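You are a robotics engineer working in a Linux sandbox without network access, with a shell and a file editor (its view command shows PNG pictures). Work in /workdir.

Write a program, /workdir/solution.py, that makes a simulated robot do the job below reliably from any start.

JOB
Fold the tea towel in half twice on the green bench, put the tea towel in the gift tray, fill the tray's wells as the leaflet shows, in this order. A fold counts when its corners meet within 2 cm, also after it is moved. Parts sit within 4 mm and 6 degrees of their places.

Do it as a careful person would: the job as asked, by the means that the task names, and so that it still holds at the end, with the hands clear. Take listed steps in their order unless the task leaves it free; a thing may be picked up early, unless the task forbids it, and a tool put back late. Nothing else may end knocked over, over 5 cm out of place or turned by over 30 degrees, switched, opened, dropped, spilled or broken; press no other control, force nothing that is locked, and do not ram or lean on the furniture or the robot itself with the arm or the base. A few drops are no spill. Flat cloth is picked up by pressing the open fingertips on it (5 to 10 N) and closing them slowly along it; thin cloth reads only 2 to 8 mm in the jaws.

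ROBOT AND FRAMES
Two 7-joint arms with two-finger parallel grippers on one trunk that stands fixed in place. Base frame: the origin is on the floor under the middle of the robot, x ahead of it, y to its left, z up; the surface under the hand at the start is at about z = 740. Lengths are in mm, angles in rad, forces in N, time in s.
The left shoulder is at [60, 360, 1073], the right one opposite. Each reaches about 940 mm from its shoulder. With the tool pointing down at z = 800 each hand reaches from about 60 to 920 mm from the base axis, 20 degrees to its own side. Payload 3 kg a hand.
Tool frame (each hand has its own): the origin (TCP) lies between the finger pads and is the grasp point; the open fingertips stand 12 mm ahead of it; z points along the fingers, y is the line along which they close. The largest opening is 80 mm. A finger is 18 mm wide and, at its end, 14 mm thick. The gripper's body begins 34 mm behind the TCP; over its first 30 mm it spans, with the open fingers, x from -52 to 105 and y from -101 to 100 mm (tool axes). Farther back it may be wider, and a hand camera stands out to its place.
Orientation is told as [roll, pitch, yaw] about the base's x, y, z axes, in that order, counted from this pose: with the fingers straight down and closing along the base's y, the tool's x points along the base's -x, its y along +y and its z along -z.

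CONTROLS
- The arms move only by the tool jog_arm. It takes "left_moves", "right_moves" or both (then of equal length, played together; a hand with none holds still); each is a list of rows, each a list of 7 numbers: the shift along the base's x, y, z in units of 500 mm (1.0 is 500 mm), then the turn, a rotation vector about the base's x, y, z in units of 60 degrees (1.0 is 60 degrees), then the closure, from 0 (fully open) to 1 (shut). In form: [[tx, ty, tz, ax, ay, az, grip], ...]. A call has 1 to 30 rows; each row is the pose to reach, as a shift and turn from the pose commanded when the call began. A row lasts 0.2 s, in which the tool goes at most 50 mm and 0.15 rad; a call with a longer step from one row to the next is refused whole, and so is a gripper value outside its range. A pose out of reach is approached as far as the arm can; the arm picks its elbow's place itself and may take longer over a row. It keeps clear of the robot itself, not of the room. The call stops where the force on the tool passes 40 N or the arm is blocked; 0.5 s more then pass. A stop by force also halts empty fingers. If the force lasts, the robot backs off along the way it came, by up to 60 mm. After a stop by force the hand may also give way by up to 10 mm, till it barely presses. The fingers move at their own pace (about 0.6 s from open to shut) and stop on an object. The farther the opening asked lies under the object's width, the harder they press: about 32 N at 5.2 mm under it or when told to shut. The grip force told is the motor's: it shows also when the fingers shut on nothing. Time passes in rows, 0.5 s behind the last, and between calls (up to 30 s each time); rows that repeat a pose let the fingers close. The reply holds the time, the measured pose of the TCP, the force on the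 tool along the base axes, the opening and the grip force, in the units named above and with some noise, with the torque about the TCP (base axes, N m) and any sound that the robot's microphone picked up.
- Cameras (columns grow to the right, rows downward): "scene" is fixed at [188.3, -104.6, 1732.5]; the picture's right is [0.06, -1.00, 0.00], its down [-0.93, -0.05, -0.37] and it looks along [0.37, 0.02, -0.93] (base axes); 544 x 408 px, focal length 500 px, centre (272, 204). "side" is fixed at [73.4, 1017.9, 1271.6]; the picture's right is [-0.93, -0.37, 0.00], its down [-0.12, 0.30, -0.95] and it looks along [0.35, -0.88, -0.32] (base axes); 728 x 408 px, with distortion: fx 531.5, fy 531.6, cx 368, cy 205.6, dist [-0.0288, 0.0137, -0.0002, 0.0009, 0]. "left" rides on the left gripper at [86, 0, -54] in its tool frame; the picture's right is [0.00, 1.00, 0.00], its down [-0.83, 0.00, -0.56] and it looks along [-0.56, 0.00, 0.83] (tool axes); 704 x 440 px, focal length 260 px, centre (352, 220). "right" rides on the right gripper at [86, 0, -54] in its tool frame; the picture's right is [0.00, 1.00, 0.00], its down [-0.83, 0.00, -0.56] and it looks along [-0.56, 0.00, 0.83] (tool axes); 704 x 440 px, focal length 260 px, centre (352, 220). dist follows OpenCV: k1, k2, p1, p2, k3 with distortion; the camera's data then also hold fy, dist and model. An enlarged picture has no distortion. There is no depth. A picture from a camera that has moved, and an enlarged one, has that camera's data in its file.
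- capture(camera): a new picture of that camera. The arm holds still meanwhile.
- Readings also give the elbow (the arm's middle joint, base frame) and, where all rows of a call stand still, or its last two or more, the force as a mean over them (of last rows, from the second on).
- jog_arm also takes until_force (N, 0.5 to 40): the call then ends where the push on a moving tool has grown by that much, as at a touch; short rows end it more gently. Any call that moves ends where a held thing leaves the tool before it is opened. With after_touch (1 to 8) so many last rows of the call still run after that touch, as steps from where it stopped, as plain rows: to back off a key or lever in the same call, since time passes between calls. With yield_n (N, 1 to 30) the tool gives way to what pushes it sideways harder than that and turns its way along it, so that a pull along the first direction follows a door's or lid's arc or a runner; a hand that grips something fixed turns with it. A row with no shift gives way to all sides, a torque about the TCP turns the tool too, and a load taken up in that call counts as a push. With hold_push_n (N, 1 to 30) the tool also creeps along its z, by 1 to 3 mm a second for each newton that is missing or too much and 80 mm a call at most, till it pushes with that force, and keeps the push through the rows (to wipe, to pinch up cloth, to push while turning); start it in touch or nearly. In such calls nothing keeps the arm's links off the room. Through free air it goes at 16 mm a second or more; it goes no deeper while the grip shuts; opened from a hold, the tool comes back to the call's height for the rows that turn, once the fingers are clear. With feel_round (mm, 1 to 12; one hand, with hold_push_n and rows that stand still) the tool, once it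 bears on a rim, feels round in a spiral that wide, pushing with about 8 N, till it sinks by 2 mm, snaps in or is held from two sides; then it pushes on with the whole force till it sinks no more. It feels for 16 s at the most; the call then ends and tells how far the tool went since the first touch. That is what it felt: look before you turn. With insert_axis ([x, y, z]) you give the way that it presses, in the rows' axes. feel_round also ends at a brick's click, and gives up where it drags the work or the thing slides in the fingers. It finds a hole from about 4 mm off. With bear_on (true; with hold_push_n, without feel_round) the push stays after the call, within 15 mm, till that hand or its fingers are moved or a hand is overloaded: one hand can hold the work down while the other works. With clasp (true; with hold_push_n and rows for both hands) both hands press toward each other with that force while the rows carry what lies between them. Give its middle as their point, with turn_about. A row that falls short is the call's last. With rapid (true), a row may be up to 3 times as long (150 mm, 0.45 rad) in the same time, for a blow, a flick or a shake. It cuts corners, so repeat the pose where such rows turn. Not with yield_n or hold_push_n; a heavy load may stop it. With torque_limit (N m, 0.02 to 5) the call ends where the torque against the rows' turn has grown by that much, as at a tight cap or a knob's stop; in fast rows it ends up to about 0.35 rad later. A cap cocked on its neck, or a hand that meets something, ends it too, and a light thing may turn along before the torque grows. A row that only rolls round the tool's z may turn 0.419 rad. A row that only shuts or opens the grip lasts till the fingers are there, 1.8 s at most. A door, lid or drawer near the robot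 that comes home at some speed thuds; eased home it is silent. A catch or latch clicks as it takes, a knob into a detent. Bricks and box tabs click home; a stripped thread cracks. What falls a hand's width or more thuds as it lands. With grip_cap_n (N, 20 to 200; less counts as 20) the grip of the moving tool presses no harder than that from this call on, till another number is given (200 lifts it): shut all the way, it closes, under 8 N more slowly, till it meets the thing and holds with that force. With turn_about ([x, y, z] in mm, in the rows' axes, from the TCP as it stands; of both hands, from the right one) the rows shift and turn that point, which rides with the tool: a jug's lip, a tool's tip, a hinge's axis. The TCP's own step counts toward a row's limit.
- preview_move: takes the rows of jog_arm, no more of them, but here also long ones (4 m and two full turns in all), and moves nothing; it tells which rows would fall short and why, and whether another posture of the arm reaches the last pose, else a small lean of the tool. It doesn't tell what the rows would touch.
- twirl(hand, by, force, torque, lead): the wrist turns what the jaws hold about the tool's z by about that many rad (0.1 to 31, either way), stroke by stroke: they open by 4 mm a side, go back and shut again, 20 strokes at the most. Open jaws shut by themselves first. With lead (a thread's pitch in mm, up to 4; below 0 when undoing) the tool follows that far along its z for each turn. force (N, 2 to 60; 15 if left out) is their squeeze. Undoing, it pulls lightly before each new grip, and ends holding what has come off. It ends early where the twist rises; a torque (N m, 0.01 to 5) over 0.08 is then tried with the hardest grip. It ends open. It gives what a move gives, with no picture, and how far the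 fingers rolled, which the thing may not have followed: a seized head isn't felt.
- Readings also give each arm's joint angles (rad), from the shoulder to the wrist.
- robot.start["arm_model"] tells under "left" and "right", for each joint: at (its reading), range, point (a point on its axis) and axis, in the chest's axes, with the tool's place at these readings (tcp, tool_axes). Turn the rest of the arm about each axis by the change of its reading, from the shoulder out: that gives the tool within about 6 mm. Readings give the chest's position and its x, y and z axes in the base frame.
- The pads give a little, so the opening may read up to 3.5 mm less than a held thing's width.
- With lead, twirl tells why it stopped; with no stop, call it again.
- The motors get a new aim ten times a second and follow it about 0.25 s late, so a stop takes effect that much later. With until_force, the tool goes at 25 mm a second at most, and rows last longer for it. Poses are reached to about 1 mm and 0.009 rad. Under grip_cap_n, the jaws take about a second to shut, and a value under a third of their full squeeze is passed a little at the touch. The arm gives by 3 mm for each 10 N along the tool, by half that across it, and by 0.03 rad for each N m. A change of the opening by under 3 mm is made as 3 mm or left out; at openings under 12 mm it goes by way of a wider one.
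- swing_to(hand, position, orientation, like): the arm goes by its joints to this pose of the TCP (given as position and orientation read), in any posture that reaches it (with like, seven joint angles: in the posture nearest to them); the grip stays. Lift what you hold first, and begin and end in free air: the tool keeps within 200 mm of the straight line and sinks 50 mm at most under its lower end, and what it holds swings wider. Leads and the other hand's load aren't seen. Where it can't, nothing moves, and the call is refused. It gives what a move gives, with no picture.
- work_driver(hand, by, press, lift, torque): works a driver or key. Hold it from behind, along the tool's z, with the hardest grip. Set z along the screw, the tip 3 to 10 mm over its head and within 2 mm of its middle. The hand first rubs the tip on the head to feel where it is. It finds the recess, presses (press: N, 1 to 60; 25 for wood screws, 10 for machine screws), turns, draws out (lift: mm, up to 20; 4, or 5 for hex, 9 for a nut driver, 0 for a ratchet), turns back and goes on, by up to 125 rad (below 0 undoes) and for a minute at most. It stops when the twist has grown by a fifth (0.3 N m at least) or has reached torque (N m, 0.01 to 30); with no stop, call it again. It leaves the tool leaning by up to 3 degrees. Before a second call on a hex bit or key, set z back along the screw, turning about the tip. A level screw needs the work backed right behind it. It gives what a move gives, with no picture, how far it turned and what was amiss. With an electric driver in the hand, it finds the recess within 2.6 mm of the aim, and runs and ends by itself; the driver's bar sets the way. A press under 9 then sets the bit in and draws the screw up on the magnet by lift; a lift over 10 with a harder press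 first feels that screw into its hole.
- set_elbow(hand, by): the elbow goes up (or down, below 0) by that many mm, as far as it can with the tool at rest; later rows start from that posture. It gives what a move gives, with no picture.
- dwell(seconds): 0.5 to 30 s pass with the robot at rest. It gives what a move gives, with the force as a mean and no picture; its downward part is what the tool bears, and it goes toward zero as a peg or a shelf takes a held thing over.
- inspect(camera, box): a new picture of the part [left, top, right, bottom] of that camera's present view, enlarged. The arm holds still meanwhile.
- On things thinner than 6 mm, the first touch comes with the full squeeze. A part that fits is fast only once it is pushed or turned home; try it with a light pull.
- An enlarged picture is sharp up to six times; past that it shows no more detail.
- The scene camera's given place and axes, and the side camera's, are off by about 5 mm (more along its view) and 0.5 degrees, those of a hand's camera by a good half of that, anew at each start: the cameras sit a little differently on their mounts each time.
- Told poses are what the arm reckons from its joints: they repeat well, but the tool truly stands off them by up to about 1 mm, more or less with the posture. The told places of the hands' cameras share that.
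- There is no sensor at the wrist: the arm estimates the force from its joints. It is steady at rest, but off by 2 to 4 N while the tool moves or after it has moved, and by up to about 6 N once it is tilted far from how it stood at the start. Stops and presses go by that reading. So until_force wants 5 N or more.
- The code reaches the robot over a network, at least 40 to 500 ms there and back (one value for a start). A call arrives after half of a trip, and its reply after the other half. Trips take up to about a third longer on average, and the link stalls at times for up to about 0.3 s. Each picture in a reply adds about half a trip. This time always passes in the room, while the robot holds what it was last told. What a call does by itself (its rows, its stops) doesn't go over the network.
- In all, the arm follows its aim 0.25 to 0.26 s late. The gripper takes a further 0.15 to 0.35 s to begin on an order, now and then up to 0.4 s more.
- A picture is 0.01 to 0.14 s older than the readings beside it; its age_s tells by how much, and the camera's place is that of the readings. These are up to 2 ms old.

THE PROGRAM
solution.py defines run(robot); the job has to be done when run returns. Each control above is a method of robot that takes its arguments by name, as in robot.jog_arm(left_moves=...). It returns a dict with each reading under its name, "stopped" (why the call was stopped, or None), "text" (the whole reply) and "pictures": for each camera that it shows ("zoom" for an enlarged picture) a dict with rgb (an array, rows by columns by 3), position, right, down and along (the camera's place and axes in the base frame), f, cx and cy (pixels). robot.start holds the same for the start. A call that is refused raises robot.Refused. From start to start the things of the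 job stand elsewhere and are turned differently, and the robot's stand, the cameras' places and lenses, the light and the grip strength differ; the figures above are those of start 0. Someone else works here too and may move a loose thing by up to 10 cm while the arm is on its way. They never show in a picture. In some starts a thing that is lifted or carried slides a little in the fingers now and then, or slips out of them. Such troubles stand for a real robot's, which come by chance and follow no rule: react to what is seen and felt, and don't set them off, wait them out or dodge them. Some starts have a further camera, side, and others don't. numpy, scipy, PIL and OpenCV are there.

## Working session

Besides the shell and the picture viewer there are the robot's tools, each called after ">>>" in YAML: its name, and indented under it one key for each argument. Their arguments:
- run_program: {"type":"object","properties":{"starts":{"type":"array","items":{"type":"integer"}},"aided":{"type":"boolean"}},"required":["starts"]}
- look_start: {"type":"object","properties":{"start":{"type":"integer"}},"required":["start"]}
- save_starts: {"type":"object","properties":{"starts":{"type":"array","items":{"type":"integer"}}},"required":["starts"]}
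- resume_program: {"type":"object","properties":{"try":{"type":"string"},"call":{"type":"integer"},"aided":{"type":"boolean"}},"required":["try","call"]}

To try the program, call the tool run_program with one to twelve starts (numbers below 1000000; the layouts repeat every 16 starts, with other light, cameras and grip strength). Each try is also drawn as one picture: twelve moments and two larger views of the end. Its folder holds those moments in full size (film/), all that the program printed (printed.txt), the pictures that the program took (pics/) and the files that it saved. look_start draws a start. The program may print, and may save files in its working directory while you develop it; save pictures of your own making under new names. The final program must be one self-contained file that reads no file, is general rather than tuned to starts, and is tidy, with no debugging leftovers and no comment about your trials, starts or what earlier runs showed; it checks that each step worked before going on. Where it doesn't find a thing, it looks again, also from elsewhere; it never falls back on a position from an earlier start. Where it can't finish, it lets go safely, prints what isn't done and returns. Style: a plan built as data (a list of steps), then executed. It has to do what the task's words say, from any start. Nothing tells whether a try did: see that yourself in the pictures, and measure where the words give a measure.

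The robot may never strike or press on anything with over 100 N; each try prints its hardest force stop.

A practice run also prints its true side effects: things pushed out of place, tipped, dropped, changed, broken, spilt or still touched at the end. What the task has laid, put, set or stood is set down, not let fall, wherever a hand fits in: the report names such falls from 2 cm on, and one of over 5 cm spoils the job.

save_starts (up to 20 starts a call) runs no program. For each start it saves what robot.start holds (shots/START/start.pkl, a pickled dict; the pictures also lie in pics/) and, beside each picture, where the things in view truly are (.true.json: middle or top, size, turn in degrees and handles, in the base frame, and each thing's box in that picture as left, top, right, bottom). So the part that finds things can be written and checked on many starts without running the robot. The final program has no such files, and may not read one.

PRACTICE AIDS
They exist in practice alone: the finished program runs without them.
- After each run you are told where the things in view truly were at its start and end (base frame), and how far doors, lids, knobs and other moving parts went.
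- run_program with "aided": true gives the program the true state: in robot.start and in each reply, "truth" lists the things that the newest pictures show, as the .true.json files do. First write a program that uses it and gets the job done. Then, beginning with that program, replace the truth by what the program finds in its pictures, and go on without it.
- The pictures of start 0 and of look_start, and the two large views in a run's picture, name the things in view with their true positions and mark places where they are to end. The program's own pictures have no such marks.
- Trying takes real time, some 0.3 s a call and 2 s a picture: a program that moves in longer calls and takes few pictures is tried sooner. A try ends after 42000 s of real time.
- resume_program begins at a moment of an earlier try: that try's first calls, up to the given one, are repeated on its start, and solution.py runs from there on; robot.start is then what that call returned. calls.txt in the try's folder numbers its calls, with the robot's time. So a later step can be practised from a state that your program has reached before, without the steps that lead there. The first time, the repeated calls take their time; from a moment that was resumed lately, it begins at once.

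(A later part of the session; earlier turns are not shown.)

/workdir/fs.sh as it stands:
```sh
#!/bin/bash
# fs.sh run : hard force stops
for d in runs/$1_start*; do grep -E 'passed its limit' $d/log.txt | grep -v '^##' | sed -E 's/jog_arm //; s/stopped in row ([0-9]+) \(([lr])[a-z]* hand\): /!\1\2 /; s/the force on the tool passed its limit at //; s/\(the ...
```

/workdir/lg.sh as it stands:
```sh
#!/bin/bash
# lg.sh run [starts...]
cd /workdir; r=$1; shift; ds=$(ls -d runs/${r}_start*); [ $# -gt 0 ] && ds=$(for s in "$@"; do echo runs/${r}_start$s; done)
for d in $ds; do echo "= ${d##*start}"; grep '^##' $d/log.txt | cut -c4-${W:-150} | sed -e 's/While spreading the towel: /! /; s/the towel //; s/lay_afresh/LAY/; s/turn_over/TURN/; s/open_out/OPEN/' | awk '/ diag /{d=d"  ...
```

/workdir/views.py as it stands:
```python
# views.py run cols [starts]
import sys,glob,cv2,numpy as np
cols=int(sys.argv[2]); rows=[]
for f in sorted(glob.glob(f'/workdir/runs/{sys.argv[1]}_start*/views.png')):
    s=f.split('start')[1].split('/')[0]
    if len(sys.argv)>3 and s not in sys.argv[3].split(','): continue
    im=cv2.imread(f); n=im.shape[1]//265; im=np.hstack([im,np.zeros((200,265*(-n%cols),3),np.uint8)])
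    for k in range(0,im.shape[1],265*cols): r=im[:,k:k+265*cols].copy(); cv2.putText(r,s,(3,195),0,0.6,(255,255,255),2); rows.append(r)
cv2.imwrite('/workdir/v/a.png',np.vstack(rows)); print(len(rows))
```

```bash
cd /workdir; W=170 ./lg.sh 120 78 79 80 81 82 84; ./fs.sh 120
```

```text
= 78
#44  lower pocket flask 0.2 up7
#76  lower tea tin -0.3 up7
#104  lower copper cup -0.3 up7
#134  lower copper cup -0.8 up7
#158 start 278x249 a33 k3.3 N314 F251 R211 L213 z[0,0,0,3] 
#231 OPEN 446x325 a93 k2.2 N-1 F8 R41 L29 z[0,0,0,1]  g[63] g[80] p[6.2,3.5] d373 g[70] g[67] p[3.8,3.2] d510 g[70] p[2.7,3.0]
#250 LAY 454x330 a102 k2.1 N-6 F-0 R-6 L-4 z[0,0,0,2] FLAT g[46,46]
#263 first 330x234  GAPS 2 4 [-1,3,2] [1,-1,2]  g[40,40] p[2.6,2.4]
#281 second 236x164 w161,145 l230,218 GAP 16 [[0,-9,1],[-4,1,3],[2,6,5],[2,2,8]]  g[80] g[40] p[5.0,3.4]
#307 Could not put in the tray: the left hand stayed 55 mm short: None. g[60]
#319 second 243x170 a26 k2.6 N439 F444 R306 L304 z[0,2,8,5] 
#337 shake_out 315x169 a25 k2.6 N365 F258 R260 L184 z[0,0,21,1]  g[48]
#415 OPEN 454x307 a89 k2.6 N16 F5 R42 L77 z[26,2,0,0]  g[71] p[2.6,4.2] d455 g[69] g[70] p[3.7,9.0] d510 g[57] p[2.9,3.0]
#433 LAY 457x328 a102 k2.5 N9 F-3 R12 L-4 z[21,0,0,0]  g[46,46]
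#452 smooth 454x327 a101 k2.2 N-1 F-2 R1 L-4 z[15,0,0,0] 
#465 TURN 454x249 a76 k2.0 N-6 F3 R152 L157 z[6,0,21,4]  g[54,54] p[2.9,3.0]
#482 LAY 458x331 a102 k2.2 N-1 F-6 R-3 L-7 z[5,0,0,0]  g[46,46]
#482 enough
= 79
#45  lower tea tin 0.0 up7
#68  lower pocket flask -0.3 up7
#91  lower copper cup -0.4 up7
#114  lower copper cup 0.2 up7
#131 start 334x168 a29 k2.4 N205 F212 R223 L253 z[0,0,1,0] 
#194 ! the left hand stayed 354 mm short: None. g[80] g[78] p[4.1,3.7] d395 g[80] p[3.9,2.1] d507 g[61] p[3.9,1.8]
#206 OPEN 327x202 a30 k3.3 N334 F195 R183 L189 z[0,0,0,11] 
#313 OPEN 465x321 a90 k2.2 N2 F21 R46 L36 z[0,0,11,18]  g[80] g[52] p[7.6,3.9] d376 g[80] g[80] p[3.9,6.2] d420 g[80] g[67] p[3.2,3.7] d502 g[65] p[3.2,3.5]
#331 LAY 462x336 a105 k2.0 N-3 F-5 R-4 L-4 z[0,0,7,8] FLAT g[46,46]
#344 first 332x232  GAPS 2 11 [0,0,2] [0,-1,11]  g[40,40] p[2.5,2.5]
#367 second 242x170 w169,166 l239,231 GAP 20 [[0,-9,1],[-2,7,1],[8,3,2],[-6,-2,17]]  g[80] g[40] p[3.5,3.7]
#389  clasp [4.6, 5.1] g[60]
#396 tray 237x173 w168,166 l232,223 GAP 18 [[1,-7,5],[0,3,5],[-1,4,7],[0,-1,22]] [4. 7.]
#417  lower pocket flask -3.1 up48
#441  lower tea tin 0.1 up48
#467  lower copper cup 0.2 up48
#492  lower copper cup -0.4 up48
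#510 The job is done.
= 80
#44  lower pocket flask -0.3 up7
#67  lower tea tin -0.2 up7
#89  lower copper cup 0.1 up7
#108 start 282x217 a28 k3.3 N300 F259 R234 L247 z[0,1,0,0] 
#217 OPEN 459x330 a95 k2.2 N5 F3 R20 L36 z[0,0,2,5]  g[51] g[58] p[4.2,2.6] d405 g[80] g[42] p[2.8,2.2] d493 g[58] g[56] p[2.8,3.2] d510 g[65] p[2.6,4.0]
#234 LAY 461x333 a104 k2.2 N-2 F-4 R-4 L-5 z[0,0,0,4]  g[46,46]
#253 smooth 462x330 a104 k2.1 N-7 F-7 R-4 L-7 z[0,0,0,3] FLAT
#266 first 332x231  GAPS 5 6 [-1,5,2] [1,3,5]  g[40,40] p[2.4,2.4]
#285 second 250x178 w163,175 l236,229 GAP 32 [[19,4,1],[-12,2,1],[7,-10,1],[-13,2,6]]  g[80] g[40] p[7.0,2.2]
#307  clasp [2.0, 7.0] g[60]
#314 tray 253x200 w188,176 l223,220 GAP 92 [[-43,-22,7],[16,2,39],[31,6,54],[-3,14,57]] [10. 36.]
#314 Could not put in the tray: after the move to the tray the towel measures 253 by 200 mm.
#321 tray 254x178 a27 k2.3 N397 F435 R256 L285 z[6,56,38,53] 
#335 shake_out 317x151 a25 k3.2 N274 F388 R183 L261 z[34,0,0,39]  g[38]
#439 OPEN 460x321 a91 k2.8 N28 F38 R46 L24 z[17,0,10,13]  g[46] g[47] p[2.8,2.8] d440 g[80] g[61] p[2.8,2.8] d372 g[66] p[1.8,3.6] d510 g[80] p[4.4,3.6]
#463 LAY 464x333 a104 k2.4 N6 F3 R3 L-4 z[13,2,12,9]  g[46,56]
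#483 smooth 464x328 a101 k2.1 N3 F-0 R-0 L-0 z[10,1,8,9] FLAT
#496 first 338x233  GAPS 10 16 [1,-9,3] [1,-10,12]  g[40,40] p[2.2,2.4]
#515 second 251x189 w186,164 l237,228 GAP 56 [[16,28,1],[-19,-16,4],[-5,-19,10],[8,7,16]]  g[80] g[40] p[5.2,2.8]
#537  clasp [6.4, 7.6] g[60]
#543 tray 247x178 w166,162 l234,235 GAP 41 [[6,21,5],[-15,-5,10],[0,-18,17],[8,2,23]] [-5.  4.]
#564  lower pocket flask -1.7 up48
#588  lower tea tin 0.0 up48
#613  lower copper cup 0.0 up48
#638  lower copper cup -0.1 up48
#656 The job is done.
= 81
#46  lower tea tin -0.6 up7
#70  lower copper cup -0.8 up7
#94  lower pocket flask -0.6 up7
#112 start 274x198 a26 k2.9 N297 F227 R189 L250 z[0,0,12,0] 
#192 OPEN 452x307 a86 k2.1 N63 F11 R41 L62 z[0,0,5,0]  g[49] g[75] p[2.7,3.1] d466 g[64] g[48] p[3.1,2.9] d510 g[80] p[2.5,2.7]
#210 LAY 458x329 a100 k2.8 N60 F11 R15 L-2 z[0,0,0,3]  g[46,46]
#221 smooth 453x326 a98 k2.8 N60 F13 R15 L-2 z[0,0,0,3] 
#235 TURN 457x253 a76 k2.7 N5 F65 R165 L158 z[11,0,1,2]  g[54,54] p[2.5,3.4]
#246 open_dog_ears 458x250 a77 k2.7 N-6 F64 R150 L156 z[10,0,1,2] 
#268 LAY 461x332 a103 k2.2 N1 F-7 R-4 L-6 z[9,0,1,8] FLAT g[46,56]
#281 first 332x229  GAPS 5 11 [1,-4,3] [1,-7,9]  g[40,40] p[2.5,2.5]
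#300 second 236x182 w176,156 l235,228 GAP 35 [[-9,-10,2],[11,19,4],[1,-5,4],[-2,-3,15]]  g[80] g[40] p[5.0,2.7]
#322  clasp [4.3, 6.1] g[60]
#328 tray 248x179 w176,155 l246,222 GAP 30 [[-11,-4,8],[10,18,12],[-3,-6,14],[4,-8,19]] [10. -2.]
#328 Could not put in the tray: again.
#333 tray 256x192 a31 k3.1 N441 F424 R313 L290 z[13,7,18,11] 
#347 shake_out 275x260 a32 k2.8 N223 F378 R263 L178 z[18,0,4,0]  g[38]
#395 OPEN 442x317 a71 k2.5 N154 F45 R4 L234 z[0,0,0,3]  g[60] p[3.8,3.1] d472 g[80,42] p[4.1,2.7]
#412 TURN 476x232 a50 k2.6 N153 F63 R135 L225 z[10,0,0,17]  g[64,54] p[3.8,4.0]
#454 ! the right hand stayed 99 mm short: None. g[45] p[5.0,2.5] d479 g[80]
#464 OPEN 446x208 a39 k3.1 N29 F412 R159 L45 z[0,0,12,0] 
#572 OPEN 458x292 a83 k2.6 N7 F23 R76 L65 z[13,0,0,6]  g[43] g[70] p[2.3,3.1] d495 g[80] g[75] p[2.5,3.2] d448 g[62] g[48] p[2.5,3.6] d510 g[63,42] p[2.3,2.7]
#572 enough
= 82
#44  lower tea tin -0.2 up7
#66  lower copper cup -0.1 up7
#88  lower copper cup 0.2 up7
#105 start 306x175 a27 k3.3 N261 F188 R241 L284 z[0,0,0,0] 
#199 ! has slipped out of the right hand. g[59] g[77] p[6.2,7.0] d368 g[80] g[42] p[3.5,2.4] d418 g[69] g[60] p[11.4,3.2] d510 g[59] p[3.0,3.5]
#215 OPEN 352x175 a28 k3.1 N347 F105 R61 L151 z[5,0,0,0] 
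#228 ! the right hand stayed 74 mm short: None. g[80]
#235 OPEN 248x185 a22 k3.3 N176 F335 R195 L202 z[4,0,0,2] 
#252 ! the right hand stayed 62 mm short: None. g[80]
#259 OPEN 331x160 a27 k2.9 N168 F261 R276 L191 z[23,0,0,0] 
#362 OPEN 491x270 a50 k2.4 N160 F-39 R20 L191 z[6,2,0,8]  g[80] p[7.8,3.0] d346 g[78] g[43] p[4.8,2.6] d467 g[66] p[3.0,2.6] d499 p[9.3,2.4]
#405 OPEN 452x323 a91 k2.1 N20 F6 R35 L17 z[8,0,0,12]  g[46] p[2.9,2.6] d510 g[62] p[3.0,2.6]
#423 LAY 458x334 a104 k2.1 N-0 F-3 R-4 L-5 z[6,0,0,4] FLAT g[46,46]
#423 enough
= 84
#44 Could not stand the parts clear of the folding place: the right hand stayed 515 mm short: stopped in row 6 (right hand): the held thing left the tool; the comm
#75  lower tea tin 7.1 up9
#99  lower copper cup 0.2 up17
#118 start 305x204 a31 k3.1 N356 F359 R120 L130 z[7,0,0,0] 
#184 ! has slipped out of the right hand. g[50] g[42] p[4.9,2.4] d470 g[80] g[61] p[2.4,3.0] d497 g[67] p[4.6,3.5]
#197 OPEN 361x177 a25 k2.6 N419 F92 R165 L136 z[0,0,0,14] 
#211 ! the right hand stayed 107 mm short: None. g[80]
#218 OPEN 366x136 a23 k2.3 N234 F351 R80 L197 z[11,42,0,0] 
#234 ! the right hand stayed 69 mm short: None. g[80]
#241 OPEN 362x148 a24 k2.7 N293 F244 R137 L223 z[2,11,0,14] 
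#260 ! has slipped out of the left hand. g[80] g[42] p[10.8,3.0]
#274 OPEN 387x157 a27 k2.8 N294 F348 R85 L131 z[19,0,0,0] 
#289 shake_out 270x184 a26 k3.2 N447 F365 R202 L211 z[1,0,1,32]  g[38]
#301 ! the right hand stayed 99 mm short: None. g[80]
#308 OPEN 301x206 a31 k3.1 N442 F336 R246 L217 z[0,44,0,1] 
#379 OPEN 506x261 a45 k3.3 N242 F-52 R25 L106 z[21,0,9,13]  g[80] g[80] p[2.7,3.2] d383 g[59] g[59] p[2.7,3.2] d510 p[3.2,3.0]
#422 OPEN 495x264 a47 k3.0 N237 F-54 R38 L99 z[20,0,21,5]  g[42] p[2.7,3.0] d510 p[3.2,3.0]
#465 OPEN 513x197 a37 k3.3 N261 F-57 R110 L111 z[2,0,10,11]  g[42] p[3.2,3.2] d510 p[3.0,3.2]
#507 OPEN 488x214 a41 k3.0 N263 F-37 R87 L89 z[8,0,12,7]  p[3.0,6.5] d510 p[3.0,6.2]
#507 enough
76: 415 take_hold>pleat>press t=1016 !6l 57 N | l [401 493 754] F[0 0 5] w9.4 J-0.3,0.3,-0.0,0.0,-1.9 | r [418 111 754] F[-2 -0 1] w6.7 J0.5,0.7,0.4,-0.6,-0.3
81: 250 take_hold>pleat>press t=565 !3l 55 N | l [400 479 755] F[-1 -1 1] w35.8 J-0.4,0.3,-0.0,-0.1,-1.8 | r [417 82 754] F[-0 -1 2] w35.8 J0.7,0.6,0.2,-0.3,-0.5
```

```bash
cd /workdir; cat ln.sh; ./ln.sh 120_start72 240 258; cat exp/common.py; ls exp | tr '\n' ' '
```

```text
#!/bin/bash
# ln.sh run_start from to [hand]
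awk -v a=$2 -v b=$3 '$1+0>=a && $1+0<=b && $1 ~ /^[0-9]+$/' runs/$1/log.txt | sed -E 's/jog_arm //; s/stopped in row ([0-9]+) \(([lr])[a-z]* hand\): /!\1\2 /; s/the force on the tool passed its limit at //; s/\(the readings[^|]*//; s/; the commanded[^|]*//; s/the force on the tool changed by as much as was asked/touch/' | { case "$4" in l) sed -E 's/\| r .*J[-0-9.,]*//';; r) sed -E 's/\| l [^|]*//';; *) cat;; esac; } | cut -c1-${W:-200}
240 fold_again>come_down>travel t=585  | l [661 143 950] F[-1 -1 2] w79.9 J0.1,0.5,0.2,0.2,-2.0 | r [525 -30 950] F[-1 1 1] w79.9 J0.7,0.1,-0.0,0.2,-0.4
241 fold_again>come_down>follow t=588  | l [675 56 759] F[1 -0 2] w79.9 J0.2,1.0,0.3,-0.2,-2.6 | r [510 56 758] F[0 2 0] w79.9 J1.1,0.7,-0.3,0.0,0.9
242 fold_again>fold_again t=590  | l [675 56 759] F[1 -0 2] w79.9 J0.2,1.0,0.3,-0.2,-2.6 | r [510 57 775] F[-1 1 -1] w40.0 J1.1,0.7,-0.3,0.0,0.9
243 pleat>press>touch_down t=592  | l [677 56 756] F[-2 -0 11] w79.9 J0.2,1.0,0.3,-0.2,-2.6 | r [510 57 775] F[-1 1 -1] w40.0 J1.1,0.7,-0.3,0.0,0.9
244 take_hold>pleat>press t=601  | l [677 55 756] F[1 -2 9] w6.4 J0.2,1.0,0.3,-0.2,-2.6 | r [510 57 775] F[-1 1 -1] w40.0 J1.1,0.7,-0.3,0.0,0.9
245 fold_again>fold_again>take_hold t=603  | l [675 56 786] F[-1 -2 -0] w6.2 J0.2,1.0,0.3,-0.2,-2.6 | r [510 57 775] F[-1 1 -1] w40.0 J1.1,0.7,-0.3,0.0,0.9
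246 fold_again>fold_again t=604  | l [675 56 785] F[-1 -2 -0] w6.2 J0.2,1.0,0.3,-0.2,-2.6 | r [510 57 759] F[-1 2 0] w40.0 J1.1,0.7,-0.3,0.0,0.9
247 pleat>press>touch_down t=606  | l [675 56 786] F[-1 -2 -0] w6.2 J0.2,1.0,0.3,-0.2,-2.6 | r [510 58 756] F[-0 1 10] w40.0 J1.1,0.7,-0.3,0.0,0.9
248 take_hold>pleat>press t=610  | l [675 56 785] F[-3 -2 -0] w6.2 J0.2,1.0,0.3,-0.2,-2.6 | r [511 58 757] F[1 1 9] w2.1 J1.1,0.7,-0.3,0.0,0.9
249 fold_again>fold_again>take_hold t=611  | l [675 56 785] F[-1 -2 -0] w6.2 J0.2,1.0,0.3,-0.2,-2.6 | r [510 56 774] F[0 1 0] w2.1 J1.1,0.7,-0.3,0.0,0.9
250 fold_again>over_the_edge>follow t=617  | l [341 178 920] F[-1 -3 2] w4.1 J0.1,-0.3,0.4,0.6,-1.6 | r [342 10 921] F[-0 1 -0] w2.1 J0.6,0.0,0.2,0.6,-1.2
251 fold_again>over_the_edge>follow t=618  | l [424 178 790] F[-3 -2 2] w4.1 J0.1,0.3,0.3,0.5,-1.6 | r [426 9 791] F[-0 2 0] w2.1 J0.5,0.5,0.1,0.6,-1.4
252 fold_again>draw_in>follow t=624  | l [664 -10 768] F[-2 -1 3] w4.1 J0.3,1.1,0.4,-0.2,-2.5 | r [498 -12 768] F[-1 2 1] w2.1 J1.3,0.7,-0.5,0.7,0.3
253 fold_again>draw_in>set_jaws t=625  | l [664 -10 767] F[-1 -1 2] w40.0 J0.3,1.1,0.4,-0.2,-2.5 | r [499 -12 768] F[-1 1 0] w40.0 J1.3,0.7,-0.5,0.7,0.3
254 fold_again>draw_in>follow t=626  | l [664 -10 841] F[-1 -0 -1] w40.0 J0.3,1.0,0.4,-0.2,-2.5 | r [499 -14 841] F[0 1 1] w40.0 J1.5,0.5,-0.8,0.5,0.4
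255 fold_again>draw_in>part t=629  | l [684 120 1000] F[1 -2 0] w79.9 J0.2,0.4,0.2,-0.1,-1.8 | r [479 -142 1002] F[0 1 1] w79.9 J1.6,-0.3,-1.1,-0.3,-0.2
256 fold_again>packet>travel t=634  | l [378 661 1077] F[0 -1 1] w79.9 J-0.5,-0.4,-0.3,-0.1,-0.7 | r [570 2 964] F[-1 0 2] w79.9 J1.4,0.5,-0.9,0.5,-1.3
257 swing_to packet>untwist>swing t=636  | l [378 661 1077] F[0 -1 1] w79.9 J-0.5,-0.4,-0.3,-0.1,-0.7 | r [571 4 966] F[-1 0 -0] w79.9 J0.6,0.3,0.0,-0.0,-0.9
258 capture fold_again>packet>outline
def spy_views(robot,t):
    views=[]; pic=t.cell.picture; last={}
    def picture(h): last['p']=pic(h); return last['p']
    t.cell.picture=picture
    def keep(o,tag):
        p=last['p']; m=o.box()[0]; v=TopView(p,m-(200,265),m+(200,265),step=2.0)
        at=(p.pixels(np.dstack([v.xy,np.full(v.xy.shape[:2],742)]))-0.5).clip(-9999,9999).astype(np.float32)
        im=np.clip(cv2.remap(np.ascontiguousarray(p.rgb),at,None,cv2.INTER_LINEAR)*1.2,0,255).astype(np.uint8)[:200,:265].copy()
        if robot.cor is not None:
            for c in robot.cor: i=(c[:2]-v.low)/2; cv2.circle(im,(int(i[1]),int(i[0])),3,(255,0,0),-1)
        im=np.ascontiguousarray(im[::-1,::-1]); cv2.putText(im,f'#{robot.n} {tag}',(3,12),0,0.42,(255,255,0)); views.append(im)
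        cv2.imwrite('views.png',np.hstack(views)[...,::-1])
    return keep
class Enough(BaseException): pass
def flat(robot):
    c=robot.cor; i=np.argsort(c[:,0]); n=c[i[:2]][np.argsort(c[i[:2],1])]; f=c[i[2:]][np.argsort(c[i[2:],1])]; d=lambda a,b:norm((a-b)[:2])
    return f"N{450-d(*n):.0f} F{450-d(*f):.0f} R{320-d(n[0],f[0]):.0f} L{320-d(n[1],f[1]):.0f} z{(np.r_[n[:,2],f[:,2]]-741).astype(int).tolist()}".replace(', ',',')
def gap(robot):
    c=robot.cor; d=np.sort(np.linalg.norm(c[:,None]-c[None],axis=-1)[np.triu_indices(4,1)])
    if d[-1]>200: o=c[np.argsort(c[:,1])]; return f"GAPS {d[0]:.0f} {d[1]:.0f} "+' '.join(str((q[np.argmax(q[:,2])]-q[np.argmin(q[:,2])]).round().astype(int).tolist()) for q in (o[:2],o[2:])).replace(', ',',')
    o=c[np.argsort(c[:,2])]; return f"GAP {d[-1]:.0f} "+str((o-vec(*c.mean(0)[:2],740)).round().astype(int).tolist()).replace(', ',',')
def hook(obj,name,before=None,after=None):
    f=getattr(obj,name)
    def g(*a,**k):
        if before: before(*a,**k)
        r=f(*a,**k)
        if after: after(r,*a,**k)
        return r
    setattr(obj,name,g)
def spied(robot,cap=1e9):
    """development only: logs the steps against the truth"""
    robot=Spy(robot); global print
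    print=lambda *a:(robot.log.write(f'## #{robot.n} {robot.t:.0f}s '+' '.join(str(x) for x in a).replace('\n','').replace('array','')+'\n'),robot.log.flush())
    np.set_printoptions(precision=1,suppress=True); S={'last':'start'}
    def keep(t,o,tag):
        S['keep'](o,tag)
    def init(r,t,*a): S['keep']=spy_views(robot,t)
    hook(Towel,'__init__',after=init)
    true=lambda f:f(robot) if robot.cor is not None else ''
    def found(o,t):
        _,_,L,W=o.box(); print(f"{S['last']} {L:.0f}x{W:.0f} a{o.area/1440:.0f} k{max(o.fill(c,30) for c in o.corners()):.1f}".replace(', ',','),true(flat),'FLAT'*bool(o.lies_flat())); keep(t,o,S['last'])
        if robot.t>cap: raise Enough
    hook(Towel,'find',after=found)
    for n in 'open_out','turn_over','lay_afresh','shake_out','smooth','open_dog_ears': hook(Spreader,n,before=lambda *a,n=n:S.update(last=n))
    hook(Spreader,'draw_diagonal',after=lambda r,*a:print(f' diag {r:.0f}'))
    def sized(j,fold,*a):
        S['last']=fold.split()[-1 if 'tray' in fold else 1]; o=j.outline; m,ax,L,W=o.box(); ax=ax*np.sign(ax[0]); ln=lambda p,d:round(norm(np.subtract(*o.edges(p,d,20))))
        try: more='' if 'first' in fold else f"w{ln(m-85*ax,across(ax))},{ln(m+85*ax,across(ax))} l{ln(m+55*across(ax),ax)},{ln(m-55*across(ax),ax)}"
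        except Trouble: more='?'
        print(S['last'],f'{L:.0f}x{W:.0f}',more,true(gap),np.round(m-j.relief.tray.compartment) if 'tray' in fold else ''); keep(j.towel,j.outline,S['last'])
    hook(Job,'check_size',before=sized)
    hook(Towel,'over_the_edge',before=lambda t,*a:print(' pleats',[t.arms.width(h) for h in HANDS]))
    hook(Towel,'stretch_and_lay',before=lambda t,*a:print(' pleats',[t.arms.width(h) for h in HANDS]))
    hook(Towel,'take_hold',after=lambda r,t,h,*a,**k:print(' gath',[round(t.gathered[x]) for x in h]))
    hook(Packer,'lower',after=lambda r,k,*a:print(f' lower {k.errand.part.kind.name} {r:.1f} up{k.errand.way[:,2].max()-k.errand.pick[2]:.0f}'))
    hook(Packer,'survey',after=lambda r,k:len(r.parts)==4 or print('survey only',[p.kind.name for p in r.parts]))
    return robot,S,true
def resumed(robot,near,by,cap=1e9):
    robot,S,true=spied(robot,cap); j=Job(robot); c=j.cell; c.near,c.left_edge,c.right_edge=near,by+640,by-640; c.arms.opening.update(left=80,right=80)
    T=Tray.__new__(Tray); T.strip=vec(near+170,by-382); T.along=vec(1,0); T.compartment=T.strip+(0,139); T.wells=[T.strip+(1.5-i)*WELL_PITCH*T.along for i in range(4)]
    j.tray=T; j.towel=Towel(c,T); j.spreader,j.folder=Spreader(j.towel),Folder(j.towel)
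    return robot,j,true
SIDE56=None
def side(robot,xyz,half,cam=None):
    d=cam or SIDE56; v=np.asarray(xyz,float)-d['position']; z=v@d['along']; u=d['cx']+d['f']*(v@d['right'])/z; w=d['cy']+d['f']*(v@d['down'])/z; h=d['f']*half/z
    try: robot.inspect(camera='side',box=[max(0,int(u-h*1.4)),max(0,int(w-h)),min(727,int(u+h*1.4)),min(407,int(w+h))])
    except robot.Refused as e: print('side',e)
def rel(robot,T,tag):
    """corners in the frame of the hands: ahead of their line, and outwards of the nearer / left hand"""
    l,r=(T.arms.measured(h)[:2] for h in HANDS); u=unit(l-r); c=robot.cor; wide=norm(l-r)>250
    out=[[(q[:2]-l)@-across(u),max((q[:2]-l)@u,(r-q[:2])@u) if wide else (q[:2]-l)@u,q[2]-740] for q in c]
    print(' ',tag,str(np.round(out).astype(int).tolist()).replace(', ',','),'top',int(robot.T['tea towel'][0]['top_z']-740))
def watch(robot):
    hook(Towel,'land',before=lambda t,*a:rel(robot,t,'pleated'),after=lambda r,t,*a:rel(robot,t,'landed'))
    hook(Towel,'check_hold',before=lambda t,*a:rel(robot,t,'held'))
common.py dbg.py e1.py e10.py e11.py e12.py e13.py e14.py e2.py e3.py e4.py e5.py e6.py e7.py e8.py e9.py f1.py f2.py f3.py g1.py g2.py g3.py g4.py g5.py g6.py g7.py g8.py g9.py h1.py h2.py h3.py h4.py h5.py lib.py m1.py p1.py s1.py s2.py s9.py t1.py t2.py t3.py t4.py t5.py u1.py u2.py u3.py u4.py v1.py v2.py v3.py w1.py x1.py x2.py x3.py x4.py x5.py x6.py x7.py y1.py y2.py y3.py y4.py y5.py y6.py y7.py y8.py y9.py zig.py 
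```

```bash
cd /workdir; cat exp/dbg.py exp/zig.py exp/y4.py; cat zm.py; ls runs/120_start72; ls runs/120_start72/pics | tr '\n' ' ' | sed 's/[0-9]*_[a-z]*\.json //g' | cut -c1-1200
```

```text
import traceback
class Spy:
    """development only: logs every call"""
    def __init__(s,robot):
        s.r=robot; s.Refused=robot.Refused; s.t=0; s.start=robot.start; s.n=0; s.log=open('log.txt','w'); s.cor=None; s.T={}; s.note(robot.start,'start')
    def note(s,l,name):
        f=lambda v:'['+' '.join(f'{x:.0f}' for x in v)+']'
        st=[x.name for x in traceback.extract_stack()[4:-2] if x.name not in('jog','move','go','call','run','picture','<lambda>','g','real_run')]
        t=f"{s.n} {name} {'>'.join(st[-3:])}"
        s.t=l.get('time',s.t)
        if 'time' in l: t+=f" t={l['time']:.0f} {l['stopped'] or ''}"+''.join(f" | {h[0]} {f(l[h+'_position'])} F{f(l[h+'_ft_force'])} w{l[h+'_width']} J{','.join(f'{x:.1f}' for x in np.array(l[h+'_joint angles'])[[0,1,2,4,6]])}" for h in ('left','right'))
        if 'out of reach' in l.get('text',''): t+=' REACH '+' '.join(x for x in l['text'].split('\n') if 'out of reach' in x)[:200]
        tt={}
        for th in l.get('truth',[]) or []:
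            tt.setdefault(th['name'],[]).append(th)
            if th['name']=='tea towel':
                c=np.array(th['own_corners'])
                if s.cor is None or np.abs(c-s.cor).max()>1: t+='\n      '+' '.join(f(x) for x in c)+f" open {th['lies_open']} top {th['top_z']}"
                s.cor=c; s.open=th['lies_open']
        s.T.update(tt)
        s.log.write(t+'\n'); s.log.flush()
    def __getattr__(s,name):
        def call(**k):
            s.n+=1; l=getattr(s.r,name)(**k); s.note(l,name); return l
        return call
    def say(s,tag):
        c=s.cor
        t=f"#{s.n} {tag} open {s.open} z{c[:,2].astype(int)-740} sides {[round(norm(c[i]-c[(i+1)%4])) for i in range(4)]} diag {round(norm(c[0]-c[2]))} {round(norm(c[1]-c[3]))}"
        print(t); s.log.write(t+'\n'); s.log.flush()
SIDE56={'position': [194.1, 699.7, 1229.0], 'right': [-0.8881, -0.4597, 0.0], 'down': [-0.1921, 0.3712, -0.9085], 'along': [0.4176, -0.8068, -0.4179], 'f': 484.0, 'cx': 368.0, 'cy': 205.6}
def take_edge(T, outline, out, flap, inset, opening, lean=0.0, sink=7):
    middle, axis, length, width = outline.box()
    along, size = (axis, length) if abs(axis @ out) < 0.7 else (across(axis), width)
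    along = along * math.copysign(1, across(along) @ out)
    spots = []
    for s in -along, along:
        on_line = outline.edges(middle + s * (size / 2 - 50), across(along))[1] - flap * across(along)
        spots.append(outline.edges(on_line, s)[1] - inset * s)
    pair = Pair.through(*spots, lean); pair = pair._replace(angle=nearest_turn(pair.angle, math.pi/2))
    wide = pair._replace(angle=np.clip(pair.angle, 0.9, math.pi-0.9), span=max(pair.span, 220))
    T.cell.travel(opening=opening, **wide.poses(200))
    T.follow(pair.poses(100), pair.poses(20), pair.poses(8), rest=1)
    rel(T.arms.robot,T,'before')
    T.take_hold(HANDS, sink); print(' pleats',[T.arms.width(h) for h in HANDS]); rel(T.arms.robot,T,'pleated')
    return pair
def zoom(T,box=(172,130,532,390)):
    for h in HANDS: T.arms.robot.inspect(camera=h,box=list(box))
def zigzag(T, pair, base, length, flap, opening):
    robot=T.arms.robot; near=flap+opening/2; H=length-near+12
    c=robot.cor; free=(c[:,:2]-pair.middle)@pair.ahead>100
    T.follow(pair.poses(H*0.6, H*0.3), base.poses(H+30,-25), step=35, rest=5, within=25); T.check_hold(*HANDS); rel(robot,T,'hanging'); zoom(T,(232,60,472,240))
    T.follow(base.poses(H+12,-20), base.poses(H-28,80), base.poses(H-110,160)); rel(robot,T,'landed')
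    T.follow(base.poses(H-length/2,length/2+15), base.poses(55,near+52), step=30); rel(robot,T,'back'); zoom(T,(0,0,704,440))
    c=robot.cor[:,:2]; f=c[free]; u=heading(base.angle); h=c[~free]; now=base.middle+(near+52)*base.ahead
    if norm(f[0]-f[1])>100:
        f=f[np.argsort(f@u)]; t=Pair.through(*f,pair.lean); t=t._replace(span=pair.span,angle=nearest_turn(t.angle,base.angle))
    else: t=base._replace(middle=f.mean(0)-u*((h.mean(0)-now)@u))
    print(' target',t.middle-base.middle,round(t.angle-base.angle,3))
    T.follow(t.poses(26,near+18), t.poses(14,near+4), step=20); rel(robot,T,'down')
    T.unpleat({hand:-(opening/2+4)*t.ahead for hand in HANDS}); rel(robot,T,'done'); T.part(t)
def seen(robot,T,xy,tag,true):
    o=T.overview(xy); print(tag,np.round(o.box()[2:]),true(gap),robot.T['tea towel'][0]['top_z']-740); side(robot,[*o.middle,745],150); return o
def gather(T, tips, d=24, opening=66, lean=0.0, press=False, flipcam={}):
    """tips: hand -> (xy, outwards); the camera is on the tip's side"""
    A=T.arms; st={}
    for h,(tip,out) in tips.items():
        yaw=nearest_turn(angle_of(out if h in flipcam else -out),easy_yaw(h,tip)); st[h]=pose(tip-d*out,TOUCH+5+7*lean,yaw,-out*lean); A.opening[h]=opening
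    T.cell.travel(**st)
    if press: T.pleat(list(tips),4)
    else:
        A.move(step=2,rest=1,**{h:shifted(st[h],dz=-4) for h in tips}); print(' F',[A.force(h)[2] for h in tips]); A.set_jaws(0,*tips)
    print(' widths',[A.width(h) for h in tips])
def tiprel(robot,T,idx,tag):
    out=[]
    for h,i in idx.items():
        p=T.arms.measured(h); v=robot.cor[i]-p[:3]; out.append([round(v[:2]@-heading(p[3])),round(v[:2]@across(heading(p[3]))),round(robot.cor[i][2]-740)])
    print(' ',tag,out)
def closeups(robot,T,places,yaws=None):
    T.cell.travel(**{h:T.cell.viewpoint(h,xy,150,(yaws or {}).get(h,0),0.67) for h,xy in places.items()})
    for h in places: robot.inspect(camera=h,box=[212,120,492,320])
def brief(robot,T,tag):
    l,r=(T.arms.measured(h)[:2] for h in HANDS); u=unit(l-r); c=robot.cor[robot.order]
    a=(c[:,:2]-l)@-across(u); s=(c[:,:2]-l)@u; s=np.where(s<-norm(l-r)/2,s+norm(l-r),s); f=lambda v:','.join(f'{x:.0f}' for x in v)
    print(' ',tag,'a',f(a),' s',f(s),' z',f(c[:,2]-740))
def true_pair(robot,T,o,fold,inset,lean,ahead=0.0):
    """hands on the middle line that runs along x, from the truth"""
    c=robot.cor; i=np.argsort(c[:,1]); R,L=i[:2],i[2:]
    if fold==1:
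        R=R[np.argsort(c[R,0])]; L=L[np.argsort(c[L,0])]; n,f=((c[R]+c[L])/2)[:,:2]; robot.order=[L[0],R[0],L[1],R[1]]; robot.top=set(R)
    else:
        top=getattr(robot,'top',None) or {R[np.argmax(c[R,2])],L[np.argmax(c[L,2])]}
        f=c[:,:2].mean(0); u=unit(c[L,:2].mean(0)-c[R,:2].mean(0)); m=o.box()[0]; w=-across(u)
        mids=[np.mean(o.edges(m+k*70*w,u),axis=0) for k in(-1,1)]; e=o.edges(f,unit(mids[1]-mids[0])); n,f=(e[0],f) if norm(e[0]-f)>norm(e[1]-f) else (f,e[1])
        robot.order=sorted(L,key=lambda k:k not in top)+sorted(R,key=lambda k:k in top)
    d=unit(f-n); return Pair.through(n+inset[0]*d,f-inset[1]*d,lean,ahead)
LAYOUTS=[(230,50),(280,100),(280,0),(330,100),(330,-50),(380,100),(380,0),(430,50),(430,-50),(430,-100)]
def preview(robot,A,stations,show=False):
    import re
    m={h+'_moves':[[*map(float,(s[h][:3]-A.aim[h][:3])/500),*map(float,Rotation.from_matrix(tool_axes(s[h])@tool_axes(A.aim[h]).T).as_rotvec()/(math.pi/3)),1.0] for s in stations] for h in HANDS}
    try: t=robot.preview_move(**m)['text']
    except robot.Refused as e: return 'REF '+str(e)[:150]
    if show: print(t[:700])
    if 'short' not in t: return 'ok'
    return ' '.join(x[:230] for x in t.split('\n') if 'short' in x)
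def peek(robot,T,xy,yaws=(0,-0.8,-1.57),hand='left'):
    for yaw in yaws:
        T.cell.travel(opening=80,**{hand:pose(xy-20*heading(yaw),TOUCH+25,yaw,0.35*heading(yaw))})
        u,v=T.cell.picture(hand).pixels([*xy,746]); robot.inspect(camera=hand,box=[int(u-120),int(v-75),int(u+120),min(439,int(v+75))])
def run(robot):
    Q=dict(near=380,by=0,order=[1,2,3,0],inset=42,lean=0.25,first=35,op=40,top=60,tin=25,tup=85,thigh=10,tshift=8,tfar=65,tmore=-8,pull=0,tip=0,fold=1); Q.update(PAR); globals().update({'P_'+k.upper():v for k,v in Q.items()})
    robot,j,true=resumed(robot,P_NEAR,P_BY); T=j.towel; c=j.cell; A=c.arms; F=j.folder; robot.order=P_ORDER; print(PAR)
    def st(tag,o): q=robot.cor[robot.order]; print(tag,'y',q[:,1]-q[3,1],'x',q[:,0]-q[3,0],'z',q[:,2]-740,true(gap)[:7],o and (np.round(o.box()[2:]),np.round(o.box()[0]-j.tray.compartment)))
    hook(Towel,'take_hold',after=lambda r,t,h,*a:print(' w',[A.width(x) for x in h]))
    hook(Towel,'clasp',before=lambda t,h,*a:robot.inspect(camera=h,box=[152,150,552,430]),after=lambda r,t,h,*a:(robot.inspect(camera=h,box=[232,225,472,385]),print(' clasp',A.width(h)),st(' ',None)))
    hook(Towel,'check_hold',before=lambda *a:st(' held',None))
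    try:
        o=T.outline('right')
        if P_FOLD: o=F.fold_again(o); st('fold',o)
        F.put_in_tray(o,j.tray); st('tray',T.overview(j.tray.compartment))
        c.travel(right=c.viewpoint('right',j.tray.compartment,230,0,0.67)); robot.inspect(camera='right',box=[177,80,527,300])
    except Exception: print('CRASH',traceback.format_exc()[-240:])
# zm.py rundir cols width [indices] : montage of the enlarged pictures of a try
import sys,glob,cv2,numpy as np
fs=sorted(glob.glob(f'runs/{sys.argv[1]}/pics/*zoom*.png')); cols,W=int(sys.argv[2]),int(sys.argv[3])
if len(sys.argv)>4: fs=[fs[int(i)] for i in sys.argv[4].split(',')]
ims=[]
for f in fs:
    im=cv2.imread(f); im=im[::-1,::-1] if __import__('os').environ.get('R') else im; im=cv2.resize(im,(W,int(W*im.shape[0]/im.shape[1])),interpolation=cv2.INTER_AREA); c=np.zeros((int(W*0.72),W,3),np.uint8); c[:len(im)]=im[:len(c)]; cv2.putText(c,f.split('/')[-1][:3],(3,12),0,0.45,(0,255,255)); ims.append(c)
ims+=[ims[0]*0]*(-len(ims)%cols); cv2.imwrite('v/a.png',np.vstack([np.hstack(ims[i:i+cols]) for i in range(0,len(ims),cols)])); print(len(fs))
calls.txt
film
film.png
log.txt
pics
printed.txt
solution.py
views.png
000_left.png 000_right.png 000_scene.png 000_side.png 002_left.png 003_right.png 009_right.png 011_right.png 014_right.png 016_right.png 019_right.png 023_right.png 026_right.png 028_right.png 031_right.png 036_right.png 039_right.png 041_right.png 044_right.png 046_right.png 052_right.png 067_right.png 069_right.png 072_right.png 074_right.png 076_right.png 081_right.png 094_right.png 096_right.png 098_right.png 101_right.png 103_right.png 107_right.png 119_right.png 121_right.png 123_right.png 125_right.png 128_right.png 135_right.png 139_left.png 150_right.png 152_right.png 162_right.png 165_left.png 176_right.png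 178_right.png 192_left.png 198_left.png 209_right.png 211_right.png 224_left.png 229_right.png 230_left.png 250_right.png 262_right.png 269_right.png 283_right.png 304_right.png 308_right.png 311_left.png 321_right.png 323_right.png 336_left.png 342_left.png 352_right.png 354_right.png 367_left.png 369_left.png 387_right.png 399_right.png 405_right.png 419_right.png 439_right.png 443_right.png 446_left.png 453_right.png 456_right.png 468_left.png 474_left.png 485_right.png 487_right.png 500_left.png 506_left.png 516_right.png 518_right.png 531_left.png 537_right.png 
```

```bash
cd /workdir; for a in "72 249 258" "72 376 385" "75 322 334" "75 512 523"; do set -- $a; echo == $1; awk -v a=$2 -v b=$3 '$1 ~ /^[0-9]+$/ {n=$1} n>=a && n<=b' runs/120_start$1/log.txt | sed -E 's/jog_arm //; s/ F\[[^]]*\]//g; s/ J[-0-9.,]*//g; s/fold_again>//g' | cut -c1-130; done; python views.py 120 6 72,75
```

```text
== 72
249 take_hold t=611  | l [675 56 785] w6.2 | r [510 56 774] w2.1
      [499 -98 745] [489 205 741] [483 196 744] [488 -66 742] open 0.42 top 787.0
## #249 611s  gath [40]
## #249 611s  pleats [6.2, 2.1]
250 over_the_edge>follow t=617  | l [341 178 920] w4.1 | r [342 10 921] w2.1
      [427 71 743] [340 159 731] [322 -14 766] [321 9 769] open 0.14 top 923.0
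251 over_the_edge>follow t=618  | l [424 178 790] w4.1 | r [426 9 791] w2.1
      [436 64 744] [356 170 714] [343 15 669] [357 36 680] open 0.17 top 794.0
252 draw_in>follow t=624  | l [664 -10 768] w4.1 | r [498 -12 768] w2.1
      [569 21 741] [651 162 741] [472 128 741] [485 115 741] open 0.25 top 787.0
253 draw_in>set_jaws t=625  | l [664 -10 767] w40.0 | r [499 -12 768] w40.0
254 draw_in>follow t=626  | l [664 -10 841] w40.0 | r [499 -14 841] w40.0
255 draw_in>part t=629  | l [684 120 1000] w79.9 | r [479 -142 1002] w79.9
256 packet>travel t=634  | l [378 661 1077] w79.9 | r [570 2 964] w79.9
257 swing_to packet>untwist>swing t=636  | l [378 661 1077] w79.9 | r [571 4 966] w79.9
258 capture packet>outline
## #258 636s second 265x196 w175,177 l254,232 GAP 182 [[24,-86,1],[106,56,1],[-72,22,1],[-58,8,1]] 
## #258 636s Could not fold the towel in half again: after the second fold the towel measures 265 by 196 mm.
== 72
376 take_hold t=978  | l [675 56 787] w7.4 | r [509 55 772] w2.1
## #376 978s  gath [40]
## #376 978s  pleats [7.4, 2.1]
377 over_the_edge>follow t=983  | l [342 177 922] w7.1 | r [342 10 921] w2.1
      [331 -3 759] [303 -2 767] [330 150 686] [390 60 741] open 0.12 top 925.0
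378 over_the_edge>follow t=985  | l [424 177 793] w7.1 | r [424 11 791] w2.1
      [347 20 671] [340 6 667] [341 154 599] [372 59 742] open 0.17 top 803.0
379 draw_in>follow t=992  | l [664 -10 769] w6.9 | r [500 -11 767] w2.1
      [471 114 741] [478 123 747] [632 212 744] [528 90 741] open 0.26 top 781.0
380 draw_in>set_jaws t=993  | l [665 -10 769] w39.9 | r [500 -11 768] w40.0
      [472 118 741] [479 127 747] [631 213 743] [528 90 741] open 0.28 top 774.0
381 draw_in>follow t=994  | l [665 -10 842] w39.9 | r [499 -12 841] w40.0
382 draw_in>part t=997  | l [684 119 1002] w79.9 | r [480 -142 1000] w79.9
383 packet>travel t=1002  | l [378 661 1080] w79.9 | r [570 3 963] w79.9
384 swing_to packet>untwist>swing t=1004  | l [378 661 1079] w79.9 | r [571 5 966] w79.9
385 capture packet>outline
## #385 1004s second 258x237 w227,52 l177,174 GAP 185 [[-56,-19,1],[0,-47,1],[104,76,3],[-48,-10,8]] 
## #385 1004s Could not fold the towel in half again: after the second fold the towel measures 258 by 237 mm.
== 75
322 take_hold t=826  | l [729 46 785] w3.9 | r [566 42 776] w39.5
      [556 -115 748] [593 195 751] [592 204 741] [551 -115 741] open 0.41 top 808.0
## #322 826s  gath [80]
323 fold_again t=826  | l [729 46 785] w3.9 | r [566 43 759] w39.5
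324 pleat>press>touch_down t=829  | l [729 46 785] w3.9 | r [567 43 756] w39.5
325 take_hold>pleat>press t=831  | l [729 46 785] w3.9 | r [566 44 756] w6.0
      [547 -99 748] [587 185 750] [591 200 741] [548 -107 741] open 0.4 top 807.0
326 take_hold t=833  | l [729 46 785] w3.9 | r [565 42 773] w5.8
      [548 -100 749] [586 182 750] [591 200 742] [549 -108 741] open 0.4 top 807.0
## #326 833s  gath [40]
## #326 833s  pleats [3.9, 5.8]
327 over_the_edge>follow t=838  | l [394 163 920] w3.9 | r [394 -3 921] w2.6
      [406 -24 764] [365 7 786] [347 117 710] [364 90 691] open 0.09 top 941.0
328 over_the_edge>follow t=839  | l [477 162 790] w3.9 | r [477 -3 791] w2.6
      [425 -28 663] [382 8 689] [355 126 623] [382 121 595] open 0.17 top 811.0
329 draw_in>follow t=845  | l [716 -25 768] w3.7 | r [552 -26 768] w2.6
      [520 109 741] [569 101 751] [690 170 744] [670 187 749] open 0.28 top 787.0
330 draw_in>set_jaws t=846  | l [716 -24 768] w39.7 | r [552 -27 768] w39.6
      [519 109 741] [568 103 750] [690 171 743] [670 188 749] open 0.3 top 780.0
331 draw_in>follow t=848  | l [715 -24 840] w39.7 | r [552 -27 841] w39.6
332 draw_in>part t=850  | l [736 106 1000] w79.8 | r [532 -156 1001] w79.6
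333 packet>travel t=855  | l [378 661 1077] w79.8 | r [622 -12 964] w79.6
334 capture packet>outline
## #334 855s second 269x253 w156,191 l141,244 GAP 182 [[-93,-34,1],[78,28,3],[58,45,9],[-44,-40,10]] 
## #334 855s Could not fold the towel in half again: after the second fold the towel measures 269 by 253 mm.
== 75
512 pleat>press>touch_down t=1326  | l [727 43 785] w3.4 | r [564 42 756] w39.5
513 take_hold>pleat>press t=1330  | l [727 43 785] w3.4 | r [565 43 756] w2.4
      [609 178 743] [521 -109 741] [510 -93 744] [607 169 755] open 0.39 top 807.0
514 take_hold t=1332  | l [727 43 785] w3.4 | r [564 41 773] w2.3
## #514 1332s  gath [40]
## #514 1332s  pleats [3.4, 2.3]
515 over_the_edge>follow t=1337  | l [393 162 920] w3.4 | r [394 -4 922] w2.3
      [375 120 743] [473 48 741] [390 -57 768] [347 41 791] open 0.14 top 943.0
516 over_the_edge>follow t=1338  | l [476 162 790] w3.4 | r [478 -3 791] w2.3
      [358 122 661] [402 59 589] [432 -60 674] [365 41 712] open 0.18 top 812.0
517 draw_in>follow t=1344  | l [715 -25 768] w3.4 | r [552 -26 768] w2.3
      [681 142 752] [606 189 750] [496 110 741] [594 92 755] open 0.3 top 789.0
518 draw_in>set_jaws t=1350  | l [715 -25 767] w40.4 | r [552 -26 768] w40.3
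519 draw_in>follow t=1351  | l [715 -25 839] w40.4 | r [552 -26 841] w40.3
520 draw_in>part t=1354  | l [735 104 1000] w80.0 | r [531 -156 1001] w80.0
521 packet>travel t=1358  | l [378 660 1077] w80.0 | r [622 -12 964] w80.0
522 swing_to packet>untwist>swing t=1360  | l [378 660 1077] w80.0 | r [623 -10 966] w80.0
523 capture packet>outline
## #523 1360s second 294x244 w166,162 l150,266 GAP 187 [[-98,-23,1],[12,56,10],[86,9,12],[-1,-41,14]] 
## #523 1360s Could not fold the towel in half again: after the second fold the towel measures 294 by 244 mm.
6
```

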